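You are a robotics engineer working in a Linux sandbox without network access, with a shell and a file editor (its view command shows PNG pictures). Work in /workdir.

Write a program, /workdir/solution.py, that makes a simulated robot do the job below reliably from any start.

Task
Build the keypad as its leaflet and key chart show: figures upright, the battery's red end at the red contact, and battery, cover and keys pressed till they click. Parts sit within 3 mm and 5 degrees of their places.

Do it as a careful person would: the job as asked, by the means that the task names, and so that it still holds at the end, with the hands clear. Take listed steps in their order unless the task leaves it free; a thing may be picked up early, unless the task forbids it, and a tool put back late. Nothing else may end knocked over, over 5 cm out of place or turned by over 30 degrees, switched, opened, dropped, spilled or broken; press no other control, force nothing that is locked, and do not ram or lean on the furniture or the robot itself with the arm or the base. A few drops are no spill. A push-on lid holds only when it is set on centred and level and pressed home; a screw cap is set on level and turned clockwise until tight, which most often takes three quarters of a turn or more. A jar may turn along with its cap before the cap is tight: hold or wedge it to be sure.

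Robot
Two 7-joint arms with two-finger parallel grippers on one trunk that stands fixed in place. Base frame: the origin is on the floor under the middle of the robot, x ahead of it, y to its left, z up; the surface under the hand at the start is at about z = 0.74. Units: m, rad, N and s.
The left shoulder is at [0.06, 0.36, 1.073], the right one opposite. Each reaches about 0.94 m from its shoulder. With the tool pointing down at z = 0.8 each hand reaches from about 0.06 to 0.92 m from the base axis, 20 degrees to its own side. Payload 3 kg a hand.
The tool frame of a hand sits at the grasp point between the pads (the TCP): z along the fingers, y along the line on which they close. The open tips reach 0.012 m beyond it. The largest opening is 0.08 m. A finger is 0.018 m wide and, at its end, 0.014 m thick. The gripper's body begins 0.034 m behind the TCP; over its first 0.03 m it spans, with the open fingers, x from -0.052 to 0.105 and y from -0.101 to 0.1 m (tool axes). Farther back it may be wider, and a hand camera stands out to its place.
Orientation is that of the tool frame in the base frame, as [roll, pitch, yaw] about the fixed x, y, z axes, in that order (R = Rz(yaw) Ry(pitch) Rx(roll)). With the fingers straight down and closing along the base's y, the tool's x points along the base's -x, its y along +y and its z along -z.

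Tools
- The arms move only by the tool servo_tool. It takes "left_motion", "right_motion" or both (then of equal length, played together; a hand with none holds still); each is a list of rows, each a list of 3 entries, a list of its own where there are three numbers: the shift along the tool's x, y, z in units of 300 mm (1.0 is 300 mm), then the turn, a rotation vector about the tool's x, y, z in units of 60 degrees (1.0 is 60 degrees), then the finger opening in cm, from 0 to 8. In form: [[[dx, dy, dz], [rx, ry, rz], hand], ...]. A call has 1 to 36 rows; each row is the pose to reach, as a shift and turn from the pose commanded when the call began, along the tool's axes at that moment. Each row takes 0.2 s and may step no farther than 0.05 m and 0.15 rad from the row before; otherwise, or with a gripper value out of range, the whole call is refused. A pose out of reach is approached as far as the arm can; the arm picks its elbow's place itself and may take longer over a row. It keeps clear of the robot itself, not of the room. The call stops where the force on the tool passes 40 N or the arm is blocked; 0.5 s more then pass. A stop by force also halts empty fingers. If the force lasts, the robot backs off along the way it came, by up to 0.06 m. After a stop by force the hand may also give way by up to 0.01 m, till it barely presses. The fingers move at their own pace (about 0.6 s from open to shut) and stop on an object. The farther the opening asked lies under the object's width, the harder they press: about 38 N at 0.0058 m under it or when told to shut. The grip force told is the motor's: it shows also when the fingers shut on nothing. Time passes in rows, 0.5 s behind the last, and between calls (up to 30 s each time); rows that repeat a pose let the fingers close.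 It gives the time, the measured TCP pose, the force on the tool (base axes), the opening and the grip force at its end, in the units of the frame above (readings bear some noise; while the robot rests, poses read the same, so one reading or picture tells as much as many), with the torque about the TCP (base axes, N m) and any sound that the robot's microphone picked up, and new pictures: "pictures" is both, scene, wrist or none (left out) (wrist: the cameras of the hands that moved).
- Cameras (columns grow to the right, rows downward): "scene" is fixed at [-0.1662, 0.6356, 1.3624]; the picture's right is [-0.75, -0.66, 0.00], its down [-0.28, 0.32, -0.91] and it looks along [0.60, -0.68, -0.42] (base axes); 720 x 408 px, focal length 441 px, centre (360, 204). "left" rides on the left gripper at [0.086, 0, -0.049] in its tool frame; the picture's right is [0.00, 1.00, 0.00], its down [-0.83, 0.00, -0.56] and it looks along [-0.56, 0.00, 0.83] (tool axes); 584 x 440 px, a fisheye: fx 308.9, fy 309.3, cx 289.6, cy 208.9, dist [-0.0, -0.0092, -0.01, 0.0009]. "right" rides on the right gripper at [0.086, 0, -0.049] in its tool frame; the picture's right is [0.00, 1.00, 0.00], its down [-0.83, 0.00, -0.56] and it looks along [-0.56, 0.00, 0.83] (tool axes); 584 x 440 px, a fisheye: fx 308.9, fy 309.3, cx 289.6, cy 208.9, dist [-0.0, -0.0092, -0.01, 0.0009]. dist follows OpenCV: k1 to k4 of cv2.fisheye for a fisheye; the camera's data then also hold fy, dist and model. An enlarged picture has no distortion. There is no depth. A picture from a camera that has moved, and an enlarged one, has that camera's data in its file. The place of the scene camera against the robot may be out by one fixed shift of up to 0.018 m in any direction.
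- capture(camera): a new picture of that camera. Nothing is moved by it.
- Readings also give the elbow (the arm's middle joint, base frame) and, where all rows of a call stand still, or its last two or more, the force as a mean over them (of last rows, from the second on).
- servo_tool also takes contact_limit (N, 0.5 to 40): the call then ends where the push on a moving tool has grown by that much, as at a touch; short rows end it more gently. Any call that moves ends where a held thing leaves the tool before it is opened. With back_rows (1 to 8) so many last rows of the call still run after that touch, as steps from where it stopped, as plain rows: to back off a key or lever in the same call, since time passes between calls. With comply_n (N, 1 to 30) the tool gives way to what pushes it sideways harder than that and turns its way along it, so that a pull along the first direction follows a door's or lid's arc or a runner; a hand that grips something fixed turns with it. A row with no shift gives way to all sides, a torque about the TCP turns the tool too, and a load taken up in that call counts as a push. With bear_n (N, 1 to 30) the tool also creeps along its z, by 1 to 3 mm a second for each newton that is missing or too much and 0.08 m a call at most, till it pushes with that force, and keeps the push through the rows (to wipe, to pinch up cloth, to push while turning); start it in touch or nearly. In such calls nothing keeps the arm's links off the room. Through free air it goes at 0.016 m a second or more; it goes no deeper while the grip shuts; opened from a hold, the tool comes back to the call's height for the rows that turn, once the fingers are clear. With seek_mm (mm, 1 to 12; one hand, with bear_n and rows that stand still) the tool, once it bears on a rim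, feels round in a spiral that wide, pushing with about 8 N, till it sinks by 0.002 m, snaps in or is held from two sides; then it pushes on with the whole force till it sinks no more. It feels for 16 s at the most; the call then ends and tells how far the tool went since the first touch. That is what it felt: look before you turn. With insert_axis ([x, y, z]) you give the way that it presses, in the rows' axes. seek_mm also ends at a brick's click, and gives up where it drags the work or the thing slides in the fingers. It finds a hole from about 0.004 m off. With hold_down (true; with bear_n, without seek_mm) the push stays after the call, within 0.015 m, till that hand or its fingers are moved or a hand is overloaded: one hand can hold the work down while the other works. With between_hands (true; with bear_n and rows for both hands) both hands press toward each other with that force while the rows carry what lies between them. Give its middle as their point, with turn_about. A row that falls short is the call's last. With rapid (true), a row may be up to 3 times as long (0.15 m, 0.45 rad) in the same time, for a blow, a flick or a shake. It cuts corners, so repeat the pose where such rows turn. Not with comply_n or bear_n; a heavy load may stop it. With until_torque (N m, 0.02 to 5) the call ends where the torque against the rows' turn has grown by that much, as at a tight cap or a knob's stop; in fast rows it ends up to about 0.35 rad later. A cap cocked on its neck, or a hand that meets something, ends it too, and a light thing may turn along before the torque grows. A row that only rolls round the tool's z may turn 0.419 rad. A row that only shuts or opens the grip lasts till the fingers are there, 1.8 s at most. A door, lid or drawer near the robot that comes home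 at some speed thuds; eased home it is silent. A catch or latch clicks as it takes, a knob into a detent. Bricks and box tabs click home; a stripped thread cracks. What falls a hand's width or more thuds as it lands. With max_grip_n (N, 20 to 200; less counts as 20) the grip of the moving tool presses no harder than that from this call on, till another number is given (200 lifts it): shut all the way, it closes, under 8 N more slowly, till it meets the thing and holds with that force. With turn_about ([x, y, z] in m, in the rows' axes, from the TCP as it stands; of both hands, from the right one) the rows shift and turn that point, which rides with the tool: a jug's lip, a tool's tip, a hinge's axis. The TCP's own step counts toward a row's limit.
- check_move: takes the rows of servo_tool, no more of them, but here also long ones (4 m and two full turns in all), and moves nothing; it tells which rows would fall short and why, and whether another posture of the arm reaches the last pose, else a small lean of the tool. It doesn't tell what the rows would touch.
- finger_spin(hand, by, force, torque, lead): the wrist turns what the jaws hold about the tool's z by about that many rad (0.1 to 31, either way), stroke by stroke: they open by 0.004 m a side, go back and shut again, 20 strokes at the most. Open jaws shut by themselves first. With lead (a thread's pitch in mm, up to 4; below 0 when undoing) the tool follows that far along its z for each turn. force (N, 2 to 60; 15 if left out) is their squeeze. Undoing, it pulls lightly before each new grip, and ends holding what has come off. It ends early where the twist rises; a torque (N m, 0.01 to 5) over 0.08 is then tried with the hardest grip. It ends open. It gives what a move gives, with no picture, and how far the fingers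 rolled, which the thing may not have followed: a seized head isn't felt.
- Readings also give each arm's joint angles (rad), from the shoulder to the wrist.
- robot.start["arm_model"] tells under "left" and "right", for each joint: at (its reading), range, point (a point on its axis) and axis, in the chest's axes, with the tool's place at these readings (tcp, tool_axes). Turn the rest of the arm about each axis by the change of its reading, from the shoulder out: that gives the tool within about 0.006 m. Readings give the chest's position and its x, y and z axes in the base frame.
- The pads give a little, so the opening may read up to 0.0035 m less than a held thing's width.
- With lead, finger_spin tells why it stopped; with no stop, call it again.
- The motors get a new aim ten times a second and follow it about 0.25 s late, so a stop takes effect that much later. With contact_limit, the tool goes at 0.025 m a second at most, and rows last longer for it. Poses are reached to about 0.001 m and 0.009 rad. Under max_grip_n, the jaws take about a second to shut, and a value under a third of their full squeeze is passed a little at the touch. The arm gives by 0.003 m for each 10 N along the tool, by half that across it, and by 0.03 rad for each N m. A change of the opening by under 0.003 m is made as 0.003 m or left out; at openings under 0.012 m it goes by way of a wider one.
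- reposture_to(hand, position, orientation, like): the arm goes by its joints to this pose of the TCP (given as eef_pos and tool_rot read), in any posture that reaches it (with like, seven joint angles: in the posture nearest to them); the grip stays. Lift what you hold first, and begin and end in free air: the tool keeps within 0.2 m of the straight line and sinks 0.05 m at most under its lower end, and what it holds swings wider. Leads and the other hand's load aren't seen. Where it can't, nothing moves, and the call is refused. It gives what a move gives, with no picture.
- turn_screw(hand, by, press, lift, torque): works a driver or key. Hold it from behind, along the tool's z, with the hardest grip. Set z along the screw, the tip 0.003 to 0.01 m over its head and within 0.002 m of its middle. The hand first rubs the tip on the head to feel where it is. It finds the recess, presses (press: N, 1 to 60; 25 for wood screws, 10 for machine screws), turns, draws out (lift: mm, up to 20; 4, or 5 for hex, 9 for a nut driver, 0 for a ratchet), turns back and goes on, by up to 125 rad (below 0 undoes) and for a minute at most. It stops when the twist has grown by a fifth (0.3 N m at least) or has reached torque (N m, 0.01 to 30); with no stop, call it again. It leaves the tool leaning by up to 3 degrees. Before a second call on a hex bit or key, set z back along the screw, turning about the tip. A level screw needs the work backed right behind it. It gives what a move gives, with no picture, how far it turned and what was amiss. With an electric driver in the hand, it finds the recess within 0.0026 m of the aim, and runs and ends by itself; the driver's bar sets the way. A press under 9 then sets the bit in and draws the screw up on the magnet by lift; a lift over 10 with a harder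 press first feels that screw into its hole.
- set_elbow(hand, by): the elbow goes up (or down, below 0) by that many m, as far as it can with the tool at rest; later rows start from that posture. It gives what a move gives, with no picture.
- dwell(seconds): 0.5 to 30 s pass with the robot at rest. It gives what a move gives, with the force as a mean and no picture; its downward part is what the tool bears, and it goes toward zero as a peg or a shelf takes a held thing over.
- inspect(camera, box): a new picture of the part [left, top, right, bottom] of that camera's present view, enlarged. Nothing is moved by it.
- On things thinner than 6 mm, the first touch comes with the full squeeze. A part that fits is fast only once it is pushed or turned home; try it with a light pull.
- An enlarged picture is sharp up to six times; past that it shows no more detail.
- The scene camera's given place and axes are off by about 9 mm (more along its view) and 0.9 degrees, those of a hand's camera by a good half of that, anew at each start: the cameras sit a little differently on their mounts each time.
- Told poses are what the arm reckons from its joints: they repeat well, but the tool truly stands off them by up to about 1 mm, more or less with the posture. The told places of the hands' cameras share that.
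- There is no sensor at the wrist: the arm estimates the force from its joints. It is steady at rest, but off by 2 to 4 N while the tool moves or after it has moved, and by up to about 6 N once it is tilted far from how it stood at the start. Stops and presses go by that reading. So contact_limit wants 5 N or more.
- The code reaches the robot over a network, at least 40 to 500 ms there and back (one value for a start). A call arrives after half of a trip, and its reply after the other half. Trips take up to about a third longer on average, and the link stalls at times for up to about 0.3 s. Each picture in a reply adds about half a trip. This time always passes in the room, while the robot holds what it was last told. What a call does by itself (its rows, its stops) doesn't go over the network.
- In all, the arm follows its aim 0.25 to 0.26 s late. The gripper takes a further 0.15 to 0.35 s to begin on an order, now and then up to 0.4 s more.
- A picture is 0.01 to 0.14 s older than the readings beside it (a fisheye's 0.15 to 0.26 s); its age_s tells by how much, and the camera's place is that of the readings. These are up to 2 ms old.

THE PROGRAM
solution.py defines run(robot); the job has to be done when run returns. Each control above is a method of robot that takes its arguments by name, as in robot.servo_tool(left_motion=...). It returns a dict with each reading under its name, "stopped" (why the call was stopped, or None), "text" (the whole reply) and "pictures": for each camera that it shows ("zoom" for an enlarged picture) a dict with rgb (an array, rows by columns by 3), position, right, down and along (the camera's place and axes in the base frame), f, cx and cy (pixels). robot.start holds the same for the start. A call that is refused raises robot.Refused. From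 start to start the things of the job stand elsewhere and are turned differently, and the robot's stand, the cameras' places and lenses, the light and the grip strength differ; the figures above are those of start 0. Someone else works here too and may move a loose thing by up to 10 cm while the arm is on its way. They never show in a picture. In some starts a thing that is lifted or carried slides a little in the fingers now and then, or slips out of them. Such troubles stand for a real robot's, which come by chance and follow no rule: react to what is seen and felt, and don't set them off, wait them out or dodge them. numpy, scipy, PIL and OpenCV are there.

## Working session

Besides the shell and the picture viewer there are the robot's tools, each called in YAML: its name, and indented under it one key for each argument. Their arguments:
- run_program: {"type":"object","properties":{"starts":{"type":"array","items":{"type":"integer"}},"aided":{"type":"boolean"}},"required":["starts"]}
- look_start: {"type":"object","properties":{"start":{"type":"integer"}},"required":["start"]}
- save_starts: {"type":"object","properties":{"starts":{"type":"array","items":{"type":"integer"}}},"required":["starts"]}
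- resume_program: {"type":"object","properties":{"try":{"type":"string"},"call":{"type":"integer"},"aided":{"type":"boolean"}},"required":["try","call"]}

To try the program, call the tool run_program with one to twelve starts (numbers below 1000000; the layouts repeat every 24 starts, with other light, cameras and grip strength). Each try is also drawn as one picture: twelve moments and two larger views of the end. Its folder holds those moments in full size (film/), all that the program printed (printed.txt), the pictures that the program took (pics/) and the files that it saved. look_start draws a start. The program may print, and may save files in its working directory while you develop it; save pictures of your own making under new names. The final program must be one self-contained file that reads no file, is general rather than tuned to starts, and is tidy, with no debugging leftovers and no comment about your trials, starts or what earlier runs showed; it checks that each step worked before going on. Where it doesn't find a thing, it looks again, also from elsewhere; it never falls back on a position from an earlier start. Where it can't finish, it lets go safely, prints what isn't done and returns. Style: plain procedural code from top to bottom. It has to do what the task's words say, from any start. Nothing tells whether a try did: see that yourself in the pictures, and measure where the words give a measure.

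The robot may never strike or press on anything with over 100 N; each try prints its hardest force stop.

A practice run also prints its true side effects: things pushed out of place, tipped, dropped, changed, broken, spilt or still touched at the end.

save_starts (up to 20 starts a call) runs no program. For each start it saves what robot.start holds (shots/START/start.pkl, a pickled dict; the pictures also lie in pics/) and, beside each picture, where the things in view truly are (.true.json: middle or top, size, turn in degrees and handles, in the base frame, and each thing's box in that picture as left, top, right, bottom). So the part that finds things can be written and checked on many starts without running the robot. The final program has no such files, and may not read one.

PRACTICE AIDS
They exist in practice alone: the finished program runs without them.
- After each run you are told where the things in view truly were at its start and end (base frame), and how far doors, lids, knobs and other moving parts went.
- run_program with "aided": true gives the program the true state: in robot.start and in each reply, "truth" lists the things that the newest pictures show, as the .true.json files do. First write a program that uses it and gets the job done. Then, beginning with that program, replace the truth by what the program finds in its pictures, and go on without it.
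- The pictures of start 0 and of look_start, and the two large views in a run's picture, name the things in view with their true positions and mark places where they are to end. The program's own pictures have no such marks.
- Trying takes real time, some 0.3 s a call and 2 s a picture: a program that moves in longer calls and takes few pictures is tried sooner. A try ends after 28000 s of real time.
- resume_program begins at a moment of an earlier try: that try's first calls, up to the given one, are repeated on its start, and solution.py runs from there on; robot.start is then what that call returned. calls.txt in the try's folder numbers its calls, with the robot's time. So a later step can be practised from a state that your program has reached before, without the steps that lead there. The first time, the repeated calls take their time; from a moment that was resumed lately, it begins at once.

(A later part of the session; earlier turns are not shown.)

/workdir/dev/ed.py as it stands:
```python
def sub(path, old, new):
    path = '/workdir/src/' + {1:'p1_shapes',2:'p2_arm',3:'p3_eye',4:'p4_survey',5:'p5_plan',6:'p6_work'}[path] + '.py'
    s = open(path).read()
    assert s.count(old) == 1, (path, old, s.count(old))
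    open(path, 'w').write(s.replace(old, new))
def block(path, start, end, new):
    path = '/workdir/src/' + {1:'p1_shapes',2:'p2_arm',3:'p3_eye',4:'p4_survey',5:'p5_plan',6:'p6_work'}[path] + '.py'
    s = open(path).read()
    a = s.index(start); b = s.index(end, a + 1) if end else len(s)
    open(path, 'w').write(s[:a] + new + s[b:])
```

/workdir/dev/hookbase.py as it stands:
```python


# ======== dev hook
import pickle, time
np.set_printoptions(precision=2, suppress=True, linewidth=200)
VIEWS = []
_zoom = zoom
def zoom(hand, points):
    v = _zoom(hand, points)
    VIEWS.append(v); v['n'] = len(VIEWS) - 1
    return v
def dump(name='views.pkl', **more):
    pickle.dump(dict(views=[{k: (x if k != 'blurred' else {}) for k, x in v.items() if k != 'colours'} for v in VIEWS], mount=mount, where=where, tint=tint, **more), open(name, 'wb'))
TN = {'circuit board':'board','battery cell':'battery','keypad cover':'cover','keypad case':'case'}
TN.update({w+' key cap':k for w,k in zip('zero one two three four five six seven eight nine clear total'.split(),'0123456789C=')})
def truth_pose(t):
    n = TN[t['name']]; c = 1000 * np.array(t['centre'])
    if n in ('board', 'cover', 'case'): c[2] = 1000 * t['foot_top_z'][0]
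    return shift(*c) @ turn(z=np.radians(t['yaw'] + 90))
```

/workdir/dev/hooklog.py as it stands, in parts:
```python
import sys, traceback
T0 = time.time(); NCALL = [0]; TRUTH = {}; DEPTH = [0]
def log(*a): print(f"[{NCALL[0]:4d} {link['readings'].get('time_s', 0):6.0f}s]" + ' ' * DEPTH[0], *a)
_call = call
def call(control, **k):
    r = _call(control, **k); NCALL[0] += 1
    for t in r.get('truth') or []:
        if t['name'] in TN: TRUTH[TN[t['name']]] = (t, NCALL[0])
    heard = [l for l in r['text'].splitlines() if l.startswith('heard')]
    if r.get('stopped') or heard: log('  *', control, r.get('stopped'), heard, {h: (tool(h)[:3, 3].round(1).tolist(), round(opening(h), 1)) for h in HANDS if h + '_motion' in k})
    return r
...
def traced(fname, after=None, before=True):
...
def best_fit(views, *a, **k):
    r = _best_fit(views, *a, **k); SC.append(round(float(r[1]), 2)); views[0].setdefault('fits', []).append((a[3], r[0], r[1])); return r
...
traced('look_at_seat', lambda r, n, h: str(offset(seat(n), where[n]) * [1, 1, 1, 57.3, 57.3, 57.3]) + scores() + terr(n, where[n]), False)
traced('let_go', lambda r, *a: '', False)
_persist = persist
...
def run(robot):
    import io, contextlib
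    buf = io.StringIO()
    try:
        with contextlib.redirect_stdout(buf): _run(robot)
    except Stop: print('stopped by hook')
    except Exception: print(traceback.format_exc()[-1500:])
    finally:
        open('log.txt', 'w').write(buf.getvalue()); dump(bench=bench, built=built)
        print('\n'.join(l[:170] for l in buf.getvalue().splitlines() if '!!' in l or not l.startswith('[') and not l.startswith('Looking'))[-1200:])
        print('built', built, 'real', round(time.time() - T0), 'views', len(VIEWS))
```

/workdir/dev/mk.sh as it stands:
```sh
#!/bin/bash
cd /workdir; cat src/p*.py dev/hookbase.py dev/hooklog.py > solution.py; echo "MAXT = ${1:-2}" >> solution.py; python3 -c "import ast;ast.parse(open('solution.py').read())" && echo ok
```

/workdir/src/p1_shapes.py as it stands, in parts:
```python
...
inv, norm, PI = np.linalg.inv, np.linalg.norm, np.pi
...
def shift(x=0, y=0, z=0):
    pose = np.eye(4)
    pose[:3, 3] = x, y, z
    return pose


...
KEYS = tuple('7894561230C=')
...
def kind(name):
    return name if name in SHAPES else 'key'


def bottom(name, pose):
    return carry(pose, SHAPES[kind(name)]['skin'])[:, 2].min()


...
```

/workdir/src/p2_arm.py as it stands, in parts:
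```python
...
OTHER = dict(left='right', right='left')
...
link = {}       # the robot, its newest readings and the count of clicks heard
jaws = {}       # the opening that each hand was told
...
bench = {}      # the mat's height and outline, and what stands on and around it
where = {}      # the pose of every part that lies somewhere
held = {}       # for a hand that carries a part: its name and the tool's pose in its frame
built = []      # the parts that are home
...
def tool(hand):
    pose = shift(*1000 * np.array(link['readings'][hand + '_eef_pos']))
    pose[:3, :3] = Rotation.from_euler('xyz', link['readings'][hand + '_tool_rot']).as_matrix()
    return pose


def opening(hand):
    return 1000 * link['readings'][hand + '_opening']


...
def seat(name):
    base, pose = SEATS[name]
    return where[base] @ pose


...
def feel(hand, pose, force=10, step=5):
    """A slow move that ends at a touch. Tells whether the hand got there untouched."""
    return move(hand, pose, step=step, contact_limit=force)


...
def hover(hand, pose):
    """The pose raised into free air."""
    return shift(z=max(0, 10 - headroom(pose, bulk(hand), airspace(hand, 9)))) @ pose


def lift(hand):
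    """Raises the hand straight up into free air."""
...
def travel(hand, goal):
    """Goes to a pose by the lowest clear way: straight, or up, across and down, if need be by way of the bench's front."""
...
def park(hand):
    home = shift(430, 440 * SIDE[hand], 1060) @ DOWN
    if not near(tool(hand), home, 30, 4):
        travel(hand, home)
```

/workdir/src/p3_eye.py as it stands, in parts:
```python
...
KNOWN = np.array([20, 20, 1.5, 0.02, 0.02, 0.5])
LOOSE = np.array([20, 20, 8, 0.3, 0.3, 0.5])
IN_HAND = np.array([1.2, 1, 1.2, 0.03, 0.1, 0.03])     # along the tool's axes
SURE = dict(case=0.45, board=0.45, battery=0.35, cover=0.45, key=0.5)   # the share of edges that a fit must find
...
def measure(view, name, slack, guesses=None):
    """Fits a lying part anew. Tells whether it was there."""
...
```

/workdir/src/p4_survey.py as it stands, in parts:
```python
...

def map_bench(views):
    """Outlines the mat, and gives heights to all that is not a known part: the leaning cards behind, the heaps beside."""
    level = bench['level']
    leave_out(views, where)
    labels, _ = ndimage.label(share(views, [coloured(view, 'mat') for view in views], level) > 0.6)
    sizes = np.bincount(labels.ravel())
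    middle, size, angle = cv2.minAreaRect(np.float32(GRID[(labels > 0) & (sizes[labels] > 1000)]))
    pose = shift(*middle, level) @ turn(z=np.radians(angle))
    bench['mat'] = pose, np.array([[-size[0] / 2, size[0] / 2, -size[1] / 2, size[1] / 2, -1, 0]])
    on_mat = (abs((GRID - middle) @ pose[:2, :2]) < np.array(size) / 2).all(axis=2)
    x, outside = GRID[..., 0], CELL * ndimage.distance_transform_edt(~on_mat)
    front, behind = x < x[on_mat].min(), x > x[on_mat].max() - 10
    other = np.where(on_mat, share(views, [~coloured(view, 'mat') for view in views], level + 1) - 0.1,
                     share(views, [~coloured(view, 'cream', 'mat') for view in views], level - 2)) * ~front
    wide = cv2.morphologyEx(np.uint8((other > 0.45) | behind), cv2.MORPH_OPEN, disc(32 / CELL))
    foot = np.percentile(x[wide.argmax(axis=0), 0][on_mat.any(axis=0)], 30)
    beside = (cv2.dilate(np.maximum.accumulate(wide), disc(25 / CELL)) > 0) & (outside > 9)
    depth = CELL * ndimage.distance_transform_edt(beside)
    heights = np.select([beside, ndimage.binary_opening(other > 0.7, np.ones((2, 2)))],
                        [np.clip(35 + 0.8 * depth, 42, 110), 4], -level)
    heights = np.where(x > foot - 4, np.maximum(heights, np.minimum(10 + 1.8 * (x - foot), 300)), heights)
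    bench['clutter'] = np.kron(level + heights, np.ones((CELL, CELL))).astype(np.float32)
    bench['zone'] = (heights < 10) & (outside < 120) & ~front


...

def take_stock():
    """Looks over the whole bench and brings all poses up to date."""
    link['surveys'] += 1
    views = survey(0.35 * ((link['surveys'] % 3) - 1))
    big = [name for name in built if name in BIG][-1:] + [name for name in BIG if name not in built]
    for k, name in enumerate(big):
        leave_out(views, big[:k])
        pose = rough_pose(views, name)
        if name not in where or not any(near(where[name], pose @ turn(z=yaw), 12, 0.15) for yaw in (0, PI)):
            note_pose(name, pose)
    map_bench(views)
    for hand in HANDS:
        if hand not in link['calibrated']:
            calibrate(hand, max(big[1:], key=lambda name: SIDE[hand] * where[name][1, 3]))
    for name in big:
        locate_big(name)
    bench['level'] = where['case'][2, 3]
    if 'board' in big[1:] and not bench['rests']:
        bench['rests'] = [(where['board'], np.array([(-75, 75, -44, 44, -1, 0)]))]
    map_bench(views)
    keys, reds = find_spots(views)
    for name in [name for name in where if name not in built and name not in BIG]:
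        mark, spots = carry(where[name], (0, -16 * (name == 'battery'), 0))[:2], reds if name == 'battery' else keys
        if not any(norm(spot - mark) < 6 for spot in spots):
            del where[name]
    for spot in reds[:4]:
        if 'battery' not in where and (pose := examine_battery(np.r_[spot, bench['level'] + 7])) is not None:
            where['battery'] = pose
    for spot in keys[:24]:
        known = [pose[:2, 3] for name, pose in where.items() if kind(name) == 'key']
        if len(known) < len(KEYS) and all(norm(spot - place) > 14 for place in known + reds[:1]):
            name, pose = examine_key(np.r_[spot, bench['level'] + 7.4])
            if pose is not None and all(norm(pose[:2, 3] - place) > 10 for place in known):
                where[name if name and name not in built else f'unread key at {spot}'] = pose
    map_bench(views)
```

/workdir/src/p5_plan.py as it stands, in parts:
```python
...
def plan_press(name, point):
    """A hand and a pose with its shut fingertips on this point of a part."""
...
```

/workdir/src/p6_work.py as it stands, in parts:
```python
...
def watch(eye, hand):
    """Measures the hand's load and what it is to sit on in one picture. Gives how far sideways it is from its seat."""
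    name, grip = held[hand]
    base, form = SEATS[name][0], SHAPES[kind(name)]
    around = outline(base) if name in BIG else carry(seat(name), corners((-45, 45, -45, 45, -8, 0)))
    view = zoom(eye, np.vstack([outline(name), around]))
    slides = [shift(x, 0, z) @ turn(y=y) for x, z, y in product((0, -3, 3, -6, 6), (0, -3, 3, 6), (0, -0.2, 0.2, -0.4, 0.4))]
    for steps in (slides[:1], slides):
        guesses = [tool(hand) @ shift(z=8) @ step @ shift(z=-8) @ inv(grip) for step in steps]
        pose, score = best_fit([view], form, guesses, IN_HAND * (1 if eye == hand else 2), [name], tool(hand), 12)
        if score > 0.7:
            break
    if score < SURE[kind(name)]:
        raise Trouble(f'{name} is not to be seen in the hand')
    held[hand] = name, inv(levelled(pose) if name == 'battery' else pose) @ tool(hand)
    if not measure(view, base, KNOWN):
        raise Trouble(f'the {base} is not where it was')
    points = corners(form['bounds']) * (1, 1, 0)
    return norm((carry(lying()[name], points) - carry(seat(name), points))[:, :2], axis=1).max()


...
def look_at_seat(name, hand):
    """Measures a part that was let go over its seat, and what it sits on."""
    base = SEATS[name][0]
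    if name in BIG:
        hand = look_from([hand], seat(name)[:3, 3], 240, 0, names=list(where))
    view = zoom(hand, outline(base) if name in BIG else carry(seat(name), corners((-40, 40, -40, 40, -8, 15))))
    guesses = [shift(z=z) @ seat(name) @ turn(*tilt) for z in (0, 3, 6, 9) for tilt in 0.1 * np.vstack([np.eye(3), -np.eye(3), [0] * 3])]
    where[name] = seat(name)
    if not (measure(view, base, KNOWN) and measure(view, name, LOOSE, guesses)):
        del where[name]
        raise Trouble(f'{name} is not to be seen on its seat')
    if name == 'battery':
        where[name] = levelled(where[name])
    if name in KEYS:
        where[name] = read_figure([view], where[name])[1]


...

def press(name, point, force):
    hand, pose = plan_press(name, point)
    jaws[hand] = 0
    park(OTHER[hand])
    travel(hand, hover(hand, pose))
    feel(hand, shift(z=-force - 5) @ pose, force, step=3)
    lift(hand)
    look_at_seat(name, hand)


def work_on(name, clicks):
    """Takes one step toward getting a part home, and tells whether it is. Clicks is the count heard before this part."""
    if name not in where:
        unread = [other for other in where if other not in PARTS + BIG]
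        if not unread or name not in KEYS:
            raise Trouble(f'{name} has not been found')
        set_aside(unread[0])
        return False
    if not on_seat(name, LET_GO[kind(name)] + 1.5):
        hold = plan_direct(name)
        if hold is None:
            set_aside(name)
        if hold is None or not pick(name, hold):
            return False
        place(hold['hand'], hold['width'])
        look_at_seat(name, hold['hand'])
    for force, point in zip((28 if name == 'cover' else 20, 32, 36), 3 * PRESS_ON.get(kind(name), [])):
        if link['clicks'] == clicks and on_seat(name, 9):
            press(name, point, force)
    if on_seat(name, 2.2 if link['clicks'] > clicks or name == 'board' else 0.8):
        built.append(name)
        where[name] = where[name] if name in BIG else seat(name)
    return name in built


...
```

View /workdir/dev/m.png

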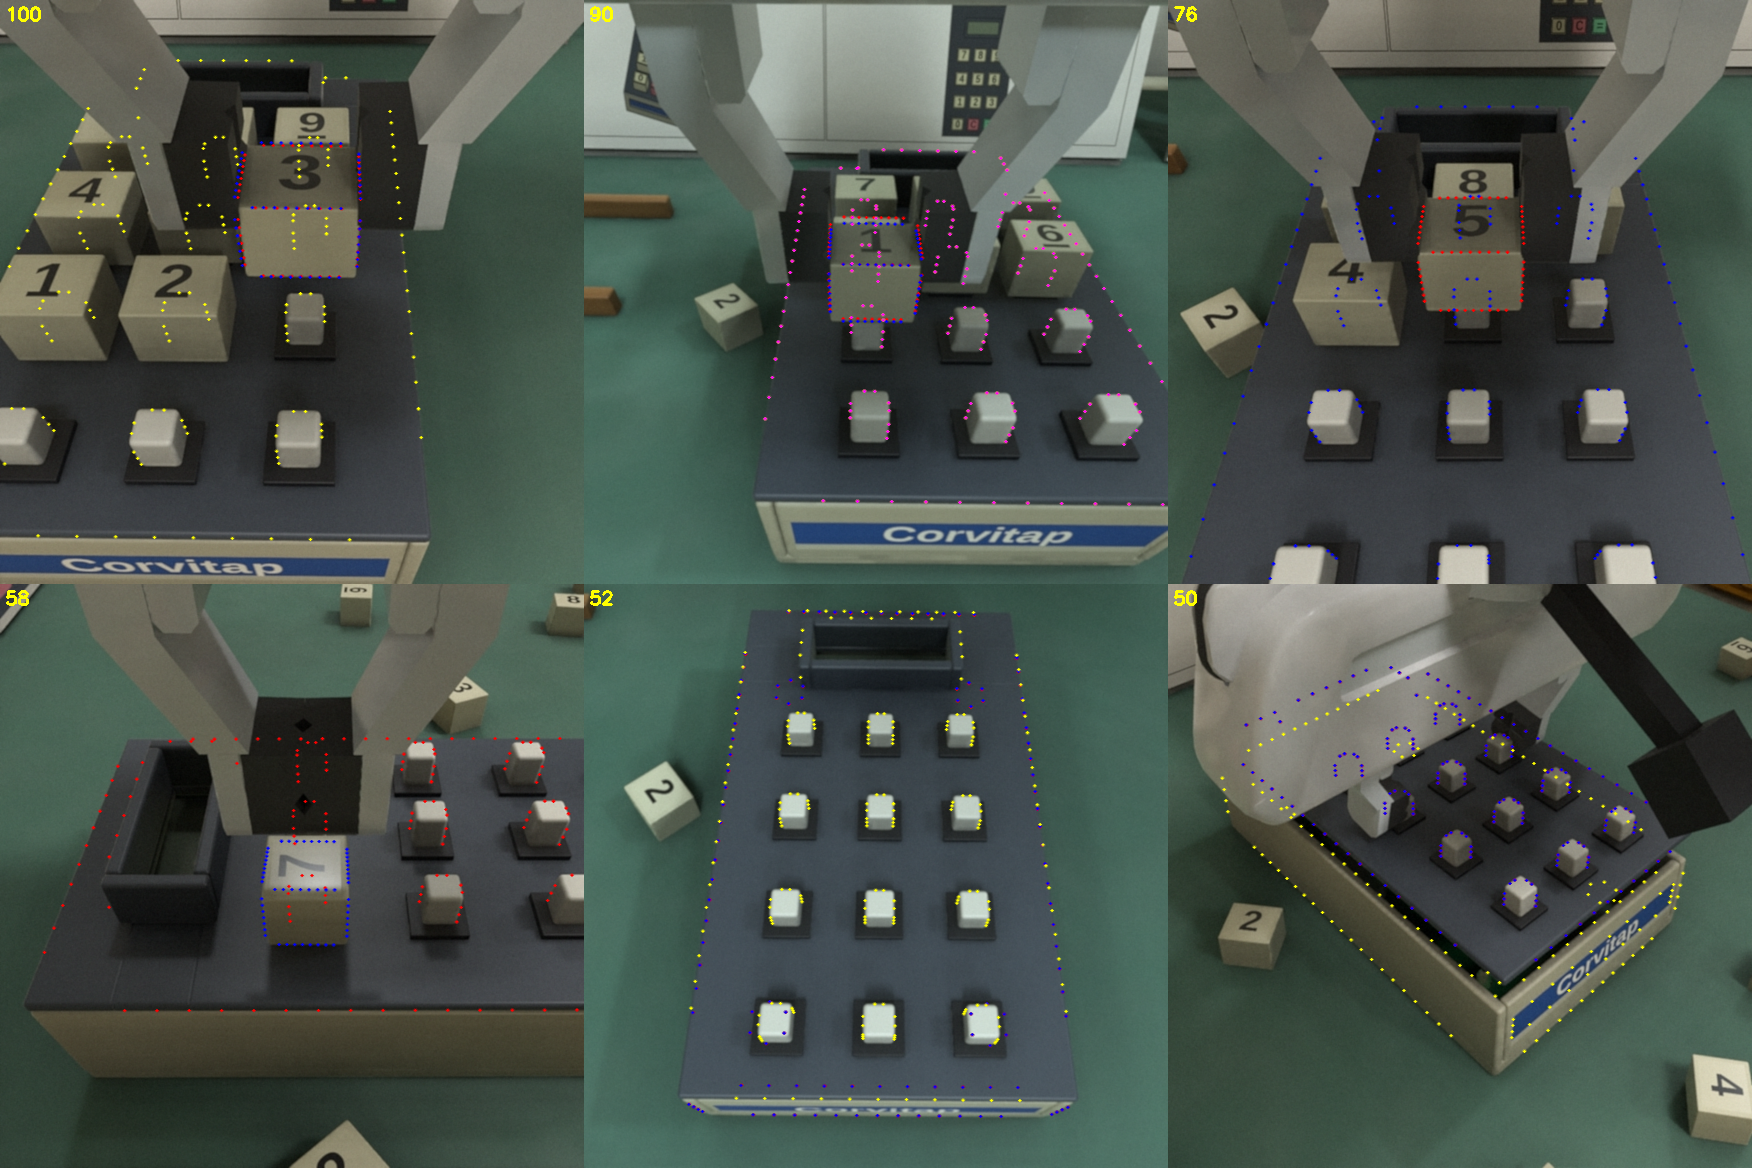

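```bash
cd /workdir && python3 - <<'EOF'
exec(open('dev/ed.py').read())
sub(3, "IN_HAND = np.array([1.2, 1, 1.2, 0.03, 0.1, 0.03])", "IN_HAND = np.array([0.3, 0.6, 0.5, 0.02, 0.03, 0.02])")
sub(3, "        if score > 0.7:\n            break\n    if score > SURE", "        if score > SURE[kind(name)] + 0.12:\n            break\n    if score > SURE")
sub(4, "    bench['level'] = where['case'][2, 3]\n", "    note_level()\n")
sub(4, "= pose\n    map_bench(views)\n    for hand", "= pose\n    map_bench(views)\n    for hand") if False else None
sub(4, "f'unread key at {spot}'] = pose\n", "f'unread key at {spot}'] = pose\n    note_level()\n")
sub(4, "def take_stock():", '''def note_level():
    """Takes the mat's height from the parts that stand on it."""
    bench['level'] = np.median([bottom(name, pose) for name, pose in where.items() if name not in built[1:]])


def take_stock():''')
block(6, "    for steps in (slides[:1], slides):", "    if score < SURE[kind(name)]:", '''    fits = []
    for steps, handicap in ((slides[:1], 0), (slides, 0.1)):
        if not fits or fits[0][0] < SURE[kind(name)] + 0.12:
            guesses = [tool(hand) @ shift(z=8) @ step @ shift(z=-8) @ inv(grip) for step in steps]
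            pose, score = best_fit([view], form, guesses, IN_HAND * (1 if eye == hand else 8), [name], tool(hand), 12)
            fits.append((score - handicap, pose))
    score, pose = max(fits, key=lambda result: result[0])
''')
sub(6, "if not (measure(view, base, KNOWN) and measure(view, name, LOOSE, guesses)):", "if not ((name == 'cover' or measure(view, base, KNOWN)) and measure(view, name, LOOSE, guesses)):")
block(6, "def press(", "def work_on(", '''def press(name, point, force):
    """Presses on a part with shut fingers. A key that clicks is home; anything else is looked at."""
    hand, pose = plan_press(name, point)
    jaws[hand], clicks = 0, link['clicks']
    park(OTHER[hand])
    travel(hand, hover(hand, pose))
    feel(hand, shift(z=-force - 5) @ pose, force, step=3)
    lift(hand)
    if name in KEYS and link['clicks'] > clicks:
        where[name] = seat(name)
    else:
        look_at_seat(name, hand)


''')
s = open('dev/hooklog.py').read()
s = s.replace("    r = _call(control, **k); NCALL[0] += 1\n", "    t = time.time(); r = _call(control, **k); NCALL[0] += 1; SPENT[control] = SPENT.get(control, 0) + time.time() - t\n")
s = s.replace("T0 = time.time();", "T0 = time.time(); SPENT = {};")
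s = s.replace("'views', len(VIEWS))", "'views', len(VIEWS), {k: round(v) for k, v in SPENT.items()}, 'cpu', round(time.process_time()))").replace("print('built', built,", "print('built', len(built),")
s = s.replace("log('  *', control, r.get('stopped'), heard,", "log('  *', control, (r.get('stopped') or '')[:75], heard,")
s = s.replace("traced('let_go', lambda r, *a: '', False)", """_watch = watch
GRIP0 = {}
_place = place
def place(hand, width):
    GRIP0[hand] = held[hand][1]; return _place(hand, width)
def watch(e, h):
    n = held[h][0]
    try: return _watch(e, h)
    finally:
        if n in TRUTH and NCALL[0] - TRUTH[n][1] <= 1:
            t = TRUTH[n][0]; a = (inv(tool(h)) @ truth_pose(t))[:3, 3] - inv(GRIP0[h])[:3, 3]
            VIEWS[-1].update(truth=t, grip0=GRIP0[h], holder=h, holder_tool=tool(h))
            if norm(a) > 2.2 or t['tilt'] > 3: log('   SLID', n, a, 'tilt', t['tilt'], 'open', round(opening(h), 1), 'seen', inv(held[h][1])[:3, 3] - inv(GRIP0[h])[:3, 3])""")
open('dev/hooklog.py', 'w').write(s)
EOF
dev/mk.sh 3
```

```text
ok
```

run_program:
  starts: [1,2,3,4,5,6,17,20]
  aided: true

```text
start 1: the simulator could not run this start; take another

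start 2: the program ran to its end; ended at 930 s after 301 calls; force stops 0; side effects: np board is still touched; picture: runs/022_start2/film.png
truly, at the start (base frame, m): circuit board middle [0.816, 0.025, 0.77], turned -90.0 degrees; battery cell middle [0.59, 0.005, 0.756], turned 139.0 degrees; keypad cover middle [0.829, -0.33, 0.76], turned -134.0 degrees; seven key cap middle [0.597, -0.159, 0.756], turned -169.0 degrees; eight key cap middle [0.895, -0.131, 0.756], turned 54.0 degrees; nine key cap middle [0.635, -0.263, 0.756], turned 174.0 degrees; four key cap middle [0.59, -0.2, 0.756], turned -91.0 degrees; five key cap middle [0.648, -0.061, 0.756], turned -57.0 degrees; six key cap middle [0.579, -0.433, 0.756], turned 16.0 degrees; one key cap middle [0.783, -0.048, 0.756], turned 1.0 degrees; two key cap middle [0.636, 0.152, 0.756], turned -85.0 degrees; three key cap middle [0.597, -0.28, 0.756], turned 166.0 degrees; zero key cap middle [0.595, -0.06, 0.756], turned -172.0 degrees; clear key cap middle [0.854, -0.051, 0.756], turned -8.0 degrees; total key cap middle [0.807, 0.165, 0.756], turned -16.0 degrees; peg middle [0.62, 0.22, 0.746], turned -6.0 degrees
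truly, at the end (base frame, m): circuit board middle [0.741, -0.146, 0.825], turned -90.0 degrees; battery cell middle [0.59, 0.005, 0.756], turned 139.0 degrees; keypad cover middle [0.829, -0.33, 0.76], turned -134.0 degrees; seven key cap middle [0.597, -0.159, 0.756], turned -169.0 degrees; eight key cap middle [0.895, -0.131, 0.756], turned 54.0 degrees; nine key cap middle [0.635, -0.263, 0.756], turned 174.0 degrees; four key cap middle [0.59, -0.2, 0.756], turned -91.0 degrees; five key cap middle [0.648, -0.061, 0.756], turned -57.0 degrees; six key cap middle [0.579, -0.433, 0.756], turned 16.0 degrees; one key cap middle [0.783, -0.048, 0.756], turned 1.0 degrees; two key cap middle [0.636, 0.152, 0.756], turned -85.0 degrees; three key cap middle [0.597, -0.28, 0.756], turned 166.0 degrees; zero key cap middle [0.595, -0.06, 0.756], turned -172.0 degrees; clear key cap middle [0.854, -0.051, 0.756], turned -8.0 degrees; total key cap middle [0.807, 0.165, 0.756], turned -16.0 degrees; keypad case middle [0.74, -0.145, 0.767], turned -90.0 degrees
stopped by hook
[ 171    588s]  !! the left hand did not get where it was sent sc [] v60
[ 213    695s]  !! the left hand did not get where it was sent sc [] v72
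[ 256    816s]  !! the left hand did not get where it was sent sc [] v84
[ 301    930s]  !! the left hand did not get where it was sent sc [] v96
built 1 real 1683 views 97 {'dwell': 5, 'servo_tool': 592, 'inspect': 145} cpu 214

start 3: the simulator could not run this start; take another

start 4: the simulator could not run this start; take another

start 5: the program did not end by itself; ended at 247 s after 92 calls; force stops 0; side effects: none; picture: runs/022_start5/film.png
truly, at the start (base frame, m): circuit board middle [0.816, 0.125, 0.77], turned -90.0 degrees; battery cell middle [0.67, 0.13, 0.756], turned 101.0 degrees; keypad cover middle [0.834, -0.214, 0.76], turned -105.0 degrees; seven key cap middle [0.625, -0.092, 0.756], turned 20.0 degrees; eight key cap middle [0.596, -0.046, 0.756], turned 55.0 degrees; nine key cap middle [0.717, 0.037, 0.756], turned 116.0 degrees; four key cap middle [0.708, -0.185, 0.756], turned 135.0 degrees; five key cap middle [0.825, 0.237, 0.756], turned -103.0 degrees; six key cap middle [0.823, -0.335, 0.756], turned -98.0 degrees; one key cap middle [0.657, -0.131, 0.756], turned -169.0 degrees; two key cap middle [0.593, 0.099, 0.756], turned 46.0 degrees; three key cap middle [0.587, -0.33, 0.756], turned -29.0 degrees; zero key cap middle [0.866, -0.084, 0.756], turned 141.0 degrees; clear key cap middle [0.653, 0.253, 0.756], turned -23.0 degrees; total key cap middle [0.629, 0.069, 0.756], turned 95.0 degrees; peg middle [0.62, -0.42, 0.746], turned 5.0 degrees
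truly, at the end (base frame, m): circuit board middle [0.816, 0.125, 0.77], turned -90.0 degrees; battery cell middle [0.67, 0.13, 0.756], turned 101.0 degrees; keypad cover middle [0.834, -0.214, 0.76], turned -105.0 degrees; seven key cap middle [0.625, -0.092, 0.756], turned 20.0 degrees; eight key cap middle [0.596, -0.046, 0.756], turned 55.0 degrees; nine key cap middle [0.717, 0.037, 0.756], turned 116.0 degrees; four key cap middle [0.708, -0.185, 0.756], turned 135.0 degrees; five key cap middle [0.825, 0.237, 0.756], turned -103.0 degrees; six key cap middle [0.823, -0.335, 0.756], turned -98.0 degrees; one key cap middle [0.657, -0.131, 0.756], turned -169.0 degrees; two key cap middle [0.593, 0.099, 0.756], turned 46.0 degrees; three key cap middle [0.587, -0.33, 0.756], turned -29.0 degrees; clear key cap middle [0.653, 0.253, 0.756], turned -23.0 degrees; total key cap middle [0.629, 0.069, 0.756], turned 95.0 degrees; keypad case middle [0.74, -0.045, 0.767], turned -90.0 degrees; peg middle [0.62, 0.32, 0.746], turned -6.0 degrees

start 6: the program ran to its end; ended at 1838 s after 636 calls; force stops 0; side effects: none; picture: runs/022_start6/film.png
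truly, at the start (base frame, m): circuit board middle [0.866, 0.325, 0.77], turned -90.0 degrees; battery cell middle [0.903, 0.427, 0.756], turned 145.0 degrees; keypad cover middle [0.863, -0.033, 0.76], turned -22.0 degrees; seven key cap middle [0.618, 0.372, 0.756], turned 133.0 degrees; eight key cap middle [0.617, 0.157, 0.756], turned -169.0 degrees; nine key cap middle [0.704, 0.058, 0.756], turned 101.0 degrees; four key cap middle [0.721, -0.06, 0.756], turned 164.0 degrees; five key cap middle [0.665, 0.271, 0.756], turned 90.0 degrees; six key cap middle [0.617, -0.119, 0.756], turned -15.0 degrees; one key cap middle [0.632, 0.331, 0.756], turned 5.0 degrees; two key cap middle [0.757, 0.412, 0.756], turned 101.0 degrees; three key cap middle [0.642, 0.022, 0.756], turned 148.0 degrees; zero key cap middle [0.618, 0.066, 0.756], turned -12.0 degrees; clear key cap middle [0.806, 0.4, 0.756], turned -149.0 degrees; total key cap middle [0.714, 0.34, 0.756], turned -45.0 degrees; peg middle [0.67, -0.22, 0.746], turned 5.0 degrees
truly, at the end (base frame, m): circuit board middle [0.792, 0.154, 0.771], turned -90.0 degrees; battery cell middle [0.803, 0.154, 0.77], turned -90.0 degrees; keypad cover middle [0.79, 0.155, 0.79], turned -90.0 degrees; seven key cap middle [0.814, 0.182, 0.798], turned -88.0 degrees; eight key cap middle [0.814, 0.155, 0.798], turned -90.0 degrees; nine key cap middle [0.814, 0.128, 0.798], turned -91.0 degrees; four key cap middle [0.783, 0.182, 0.798], turned -91.0 degrees; five key cap middle [0.783, 0.155, 0.799], turned -89.0 degrees; six key cap middle [0.617, -0.119, 0.756], turned -15.0 degrees; one key cap middle [0.632, 0.331, 0.756], turned 5.0 degrees; two key cap middle [0.757, 0.412, 0.756], turned 101.0 degrees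; three key cap middle [0.642, 0.022, 0.756], turned 148.0 degrees; zero key cap middle [0.618, 0.066, 0.756], turned -12.0 degrees; clear key cap middle [0.806, 0.4, 0.756], turned -149.0 degrees; total key cap middle [0.714, 0.34, 0.756], turned -45.0 degrees; peg middle [0.67, -0.22, 0.746], turned 5.0 degrees
stopped by hook
[ 395    990s]  !! the fingers did not shut on 5 sc [] v99
[ 475   1314s] !! 5 has not been found sc [] v132
[ 552   1578s] !! 5 has not been found sc [] v163
[ 636   1838s] !! 5 has not been found sc [] v197
built 8 real 2622 views 198 {'dwell': 11, 'servo_tool': 1081, 'inspect': 282} cpu 400

start 17: the program did not end by itself; ended at 763 s after 266 calls; force stops 0; side effects: none; picture: runs/022_start17/film.png
truly, at the start (base frame, m): circuit board middle [0.816, 0.225, 0.77], turned -90.0 degrees; battery cell middle [0.687, 0.29, 0.756], turned 51.0 degrees; keypad cover middle [0.815, -0.115, 0.76], turned -90.0 degrees; seven key cap middle [0.577, 0.183, 0.756], turned 50.0 degrees; eight key cap middle [0.594, -0.249, 0.756], turned 22.0 degrees; nine key cap middle [0.615, 0.069, 0.756], turned 76.0 degrees; four key cap middle [0.613, -0.03, 0.756], turned 160.0 degrees; five key cap middle [0.791, 0.143, 0.756], turned -79.0 degrees; six key cap middle [0.833, -0.211, 0.756], turned -127.0 degrees; one key cap middle [0.855, 0.298, 0.756], turned -4.0 degrees; two key cap middle [0.891, 0.058, 0.756], turned -8.0 degrees; three key cap middle [0.571, -0.077, 0.756], turned 52.0 degrees; zero key cap middle [0.759, -0.232, 0.756], turned 54.0 degrees; clear key cap middle [0.73, 0.138, 0.756], turned -10.0 degrees; total key cap middle [0.818, 0.356, 0.756], turned -98.0 degrees; peg middle [0.62,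 0.42, 0.746], turned -6.0 degrees
truly, at the end (base frame, m): circuit board middle [0.741, 0.054, 0.771], turned -90.0 degrees; battery cell middle [0.752, 0.054, 0.771], turned -90.0 degrees; keypad cover middle [0.815, -0.115, 0.76], turned -90.0 degrees; seven key cap middle [0.577, 0.183, 0.756], turned 50.0 degrees; eight key cap middle [0.594, -0.249, 0.756], turned 22.0 degrees; nine key cap middle [0.615, 0.069, 0.756], turned 76.0 degrees; four key cap middle [0.613, -0.03, 0.756], turned 160.0 degrees; five key cap middle [0.791, 0.143, 0.756], turned -79.0 degrees; six key cap middle [0.833, -0.211, 0.756], turned -127.0 degrees; one key cap middle [0.855, 0.298, 0.756], turned -4.0 degrees; two key cap middle [0.891, 0.058, 0.756], turned -8.0 degrees; three key cap middle [0.571, -0.077, 0.756], turned 52.0 degrees; zero key cap middle [0.759, -0.232, 0.756], turned 54.0 degrees; clear key cap middle [0.73, 0.138, 0.756], turned -10.0 degrees; total key cap middle [0.818, 0.356, 0.756], turned -98.0 degrees; peg middle [0.62, 0.42, 0.746], turned -6.0 degrees

start 20: the program ran to its end; ended at 913 s after 264 calls; force stops 0; side effects: none; picture: runs/022_start20/film.png
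truly, at the start (base frame, m): circuit board middle [0.816, 0.025, 0.77], turned -90.0 degrees; battery cell middle [0.865, -0.086, 0.756], turned -115.0 degrees; keypad cover middle [0.793, -0.361, 0.76], turned 0.0 degrees; seven key cap middle [0.752, -0.062, 0.756], turned 110.0 degrees; eight key cap middle [0.635, -0.039, 0.756], turned 68.0 degrees; nine key cap middle [0.693, -0.037, 0.756], turned -175.0 degrees; four key cap middle [0.682, -0.249, 0.756], turned -94.0 degrees; five key cap middle [0.86, 0.098, 0.756], turned 165.0 degrees; six key cap middle [0.845, -0.239, 0.756], turned -22.0 degrees; one key cap middle [0.59, 0.199, 0.749], turned -163.0 degrees; two key cap middle [0.644, -0.227, 0.756], turned 2.0 degrees; three key cap middle [0.623, -0.38, 0.756], turned 74.0 degrees; zero key cap middle [0.66, -0.33, 0.756], turned -87.0 degrees; clear key cap middle [0.596, 0.069, 0.756], turned 63.0 degrees; total key cap middle [0.811, 0.16, 0.756], turned -141.0 degrees; peg middle [0.62, 0.22, 0.746], turned -6.0 degrees
truly, at the end (base frame, m): circuit board middle [0.668, 0.049, 0.76], turned 149.0 degrees; battery cell middle [0.865, -0.086, 0.756], turned -115.0 degrees; keypad cover middle [0.793, -0.361, 0.76], turned 0.0 degrees; seven key cap middle [0.752, -0.062, 0.756], turned 110.0 degrees; eight key cap middle [0.635, -0.039, 0.756], turned 67.0 degrees; nine key cap middle [0.693, -0.037, 0.756], turned -176.0 degrees; four key cap middle [0.682, -0.249, 0.756], turned -94.0 degrees; five key cap middle [0.86, 0.098, 0.756], turned 164.0 degrees; six key cap middle [0.845, -0.239, 0.756], turned -22.0 degrees; one key cap middle [0.59, 0.199, 0.749], turned -163.0 degrees; two key cap middle [0.644, -0.227, 0.756], turned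 2.0 degrees; three key cap middle [0.623, -0.38, 0.756], turned 73.0 degrees; zero key cap middle [0.66, -0.33, 0.756], turned -87.0 degrees; clear key cap middle [0.596, 0.069, 0.756], turned 63.0 degrees; total key cap middle [0.811, 0.16, 0.756], turned -141.0 degrees; peg middle [0.62, 0.285, 0.746], turned 8.0 degrees
stopped by hook
[ 137    447s]   !! the left hand did not get where it was sent sc [0.59, 0.6, 0.88] v57
[ 203    729s]  !! the left hand did not get where it was sent sc [] v75
[ 248    854s]  !! the left hand did not get where it was sent sc [] v87
[ 264    913s]  !! the left hand did not get where it was sent sc [] v91
built 1 real 1651 views 92 {'dwell': 12, 'servo_tool': 506, 'inspect': 268} cpu 209
```

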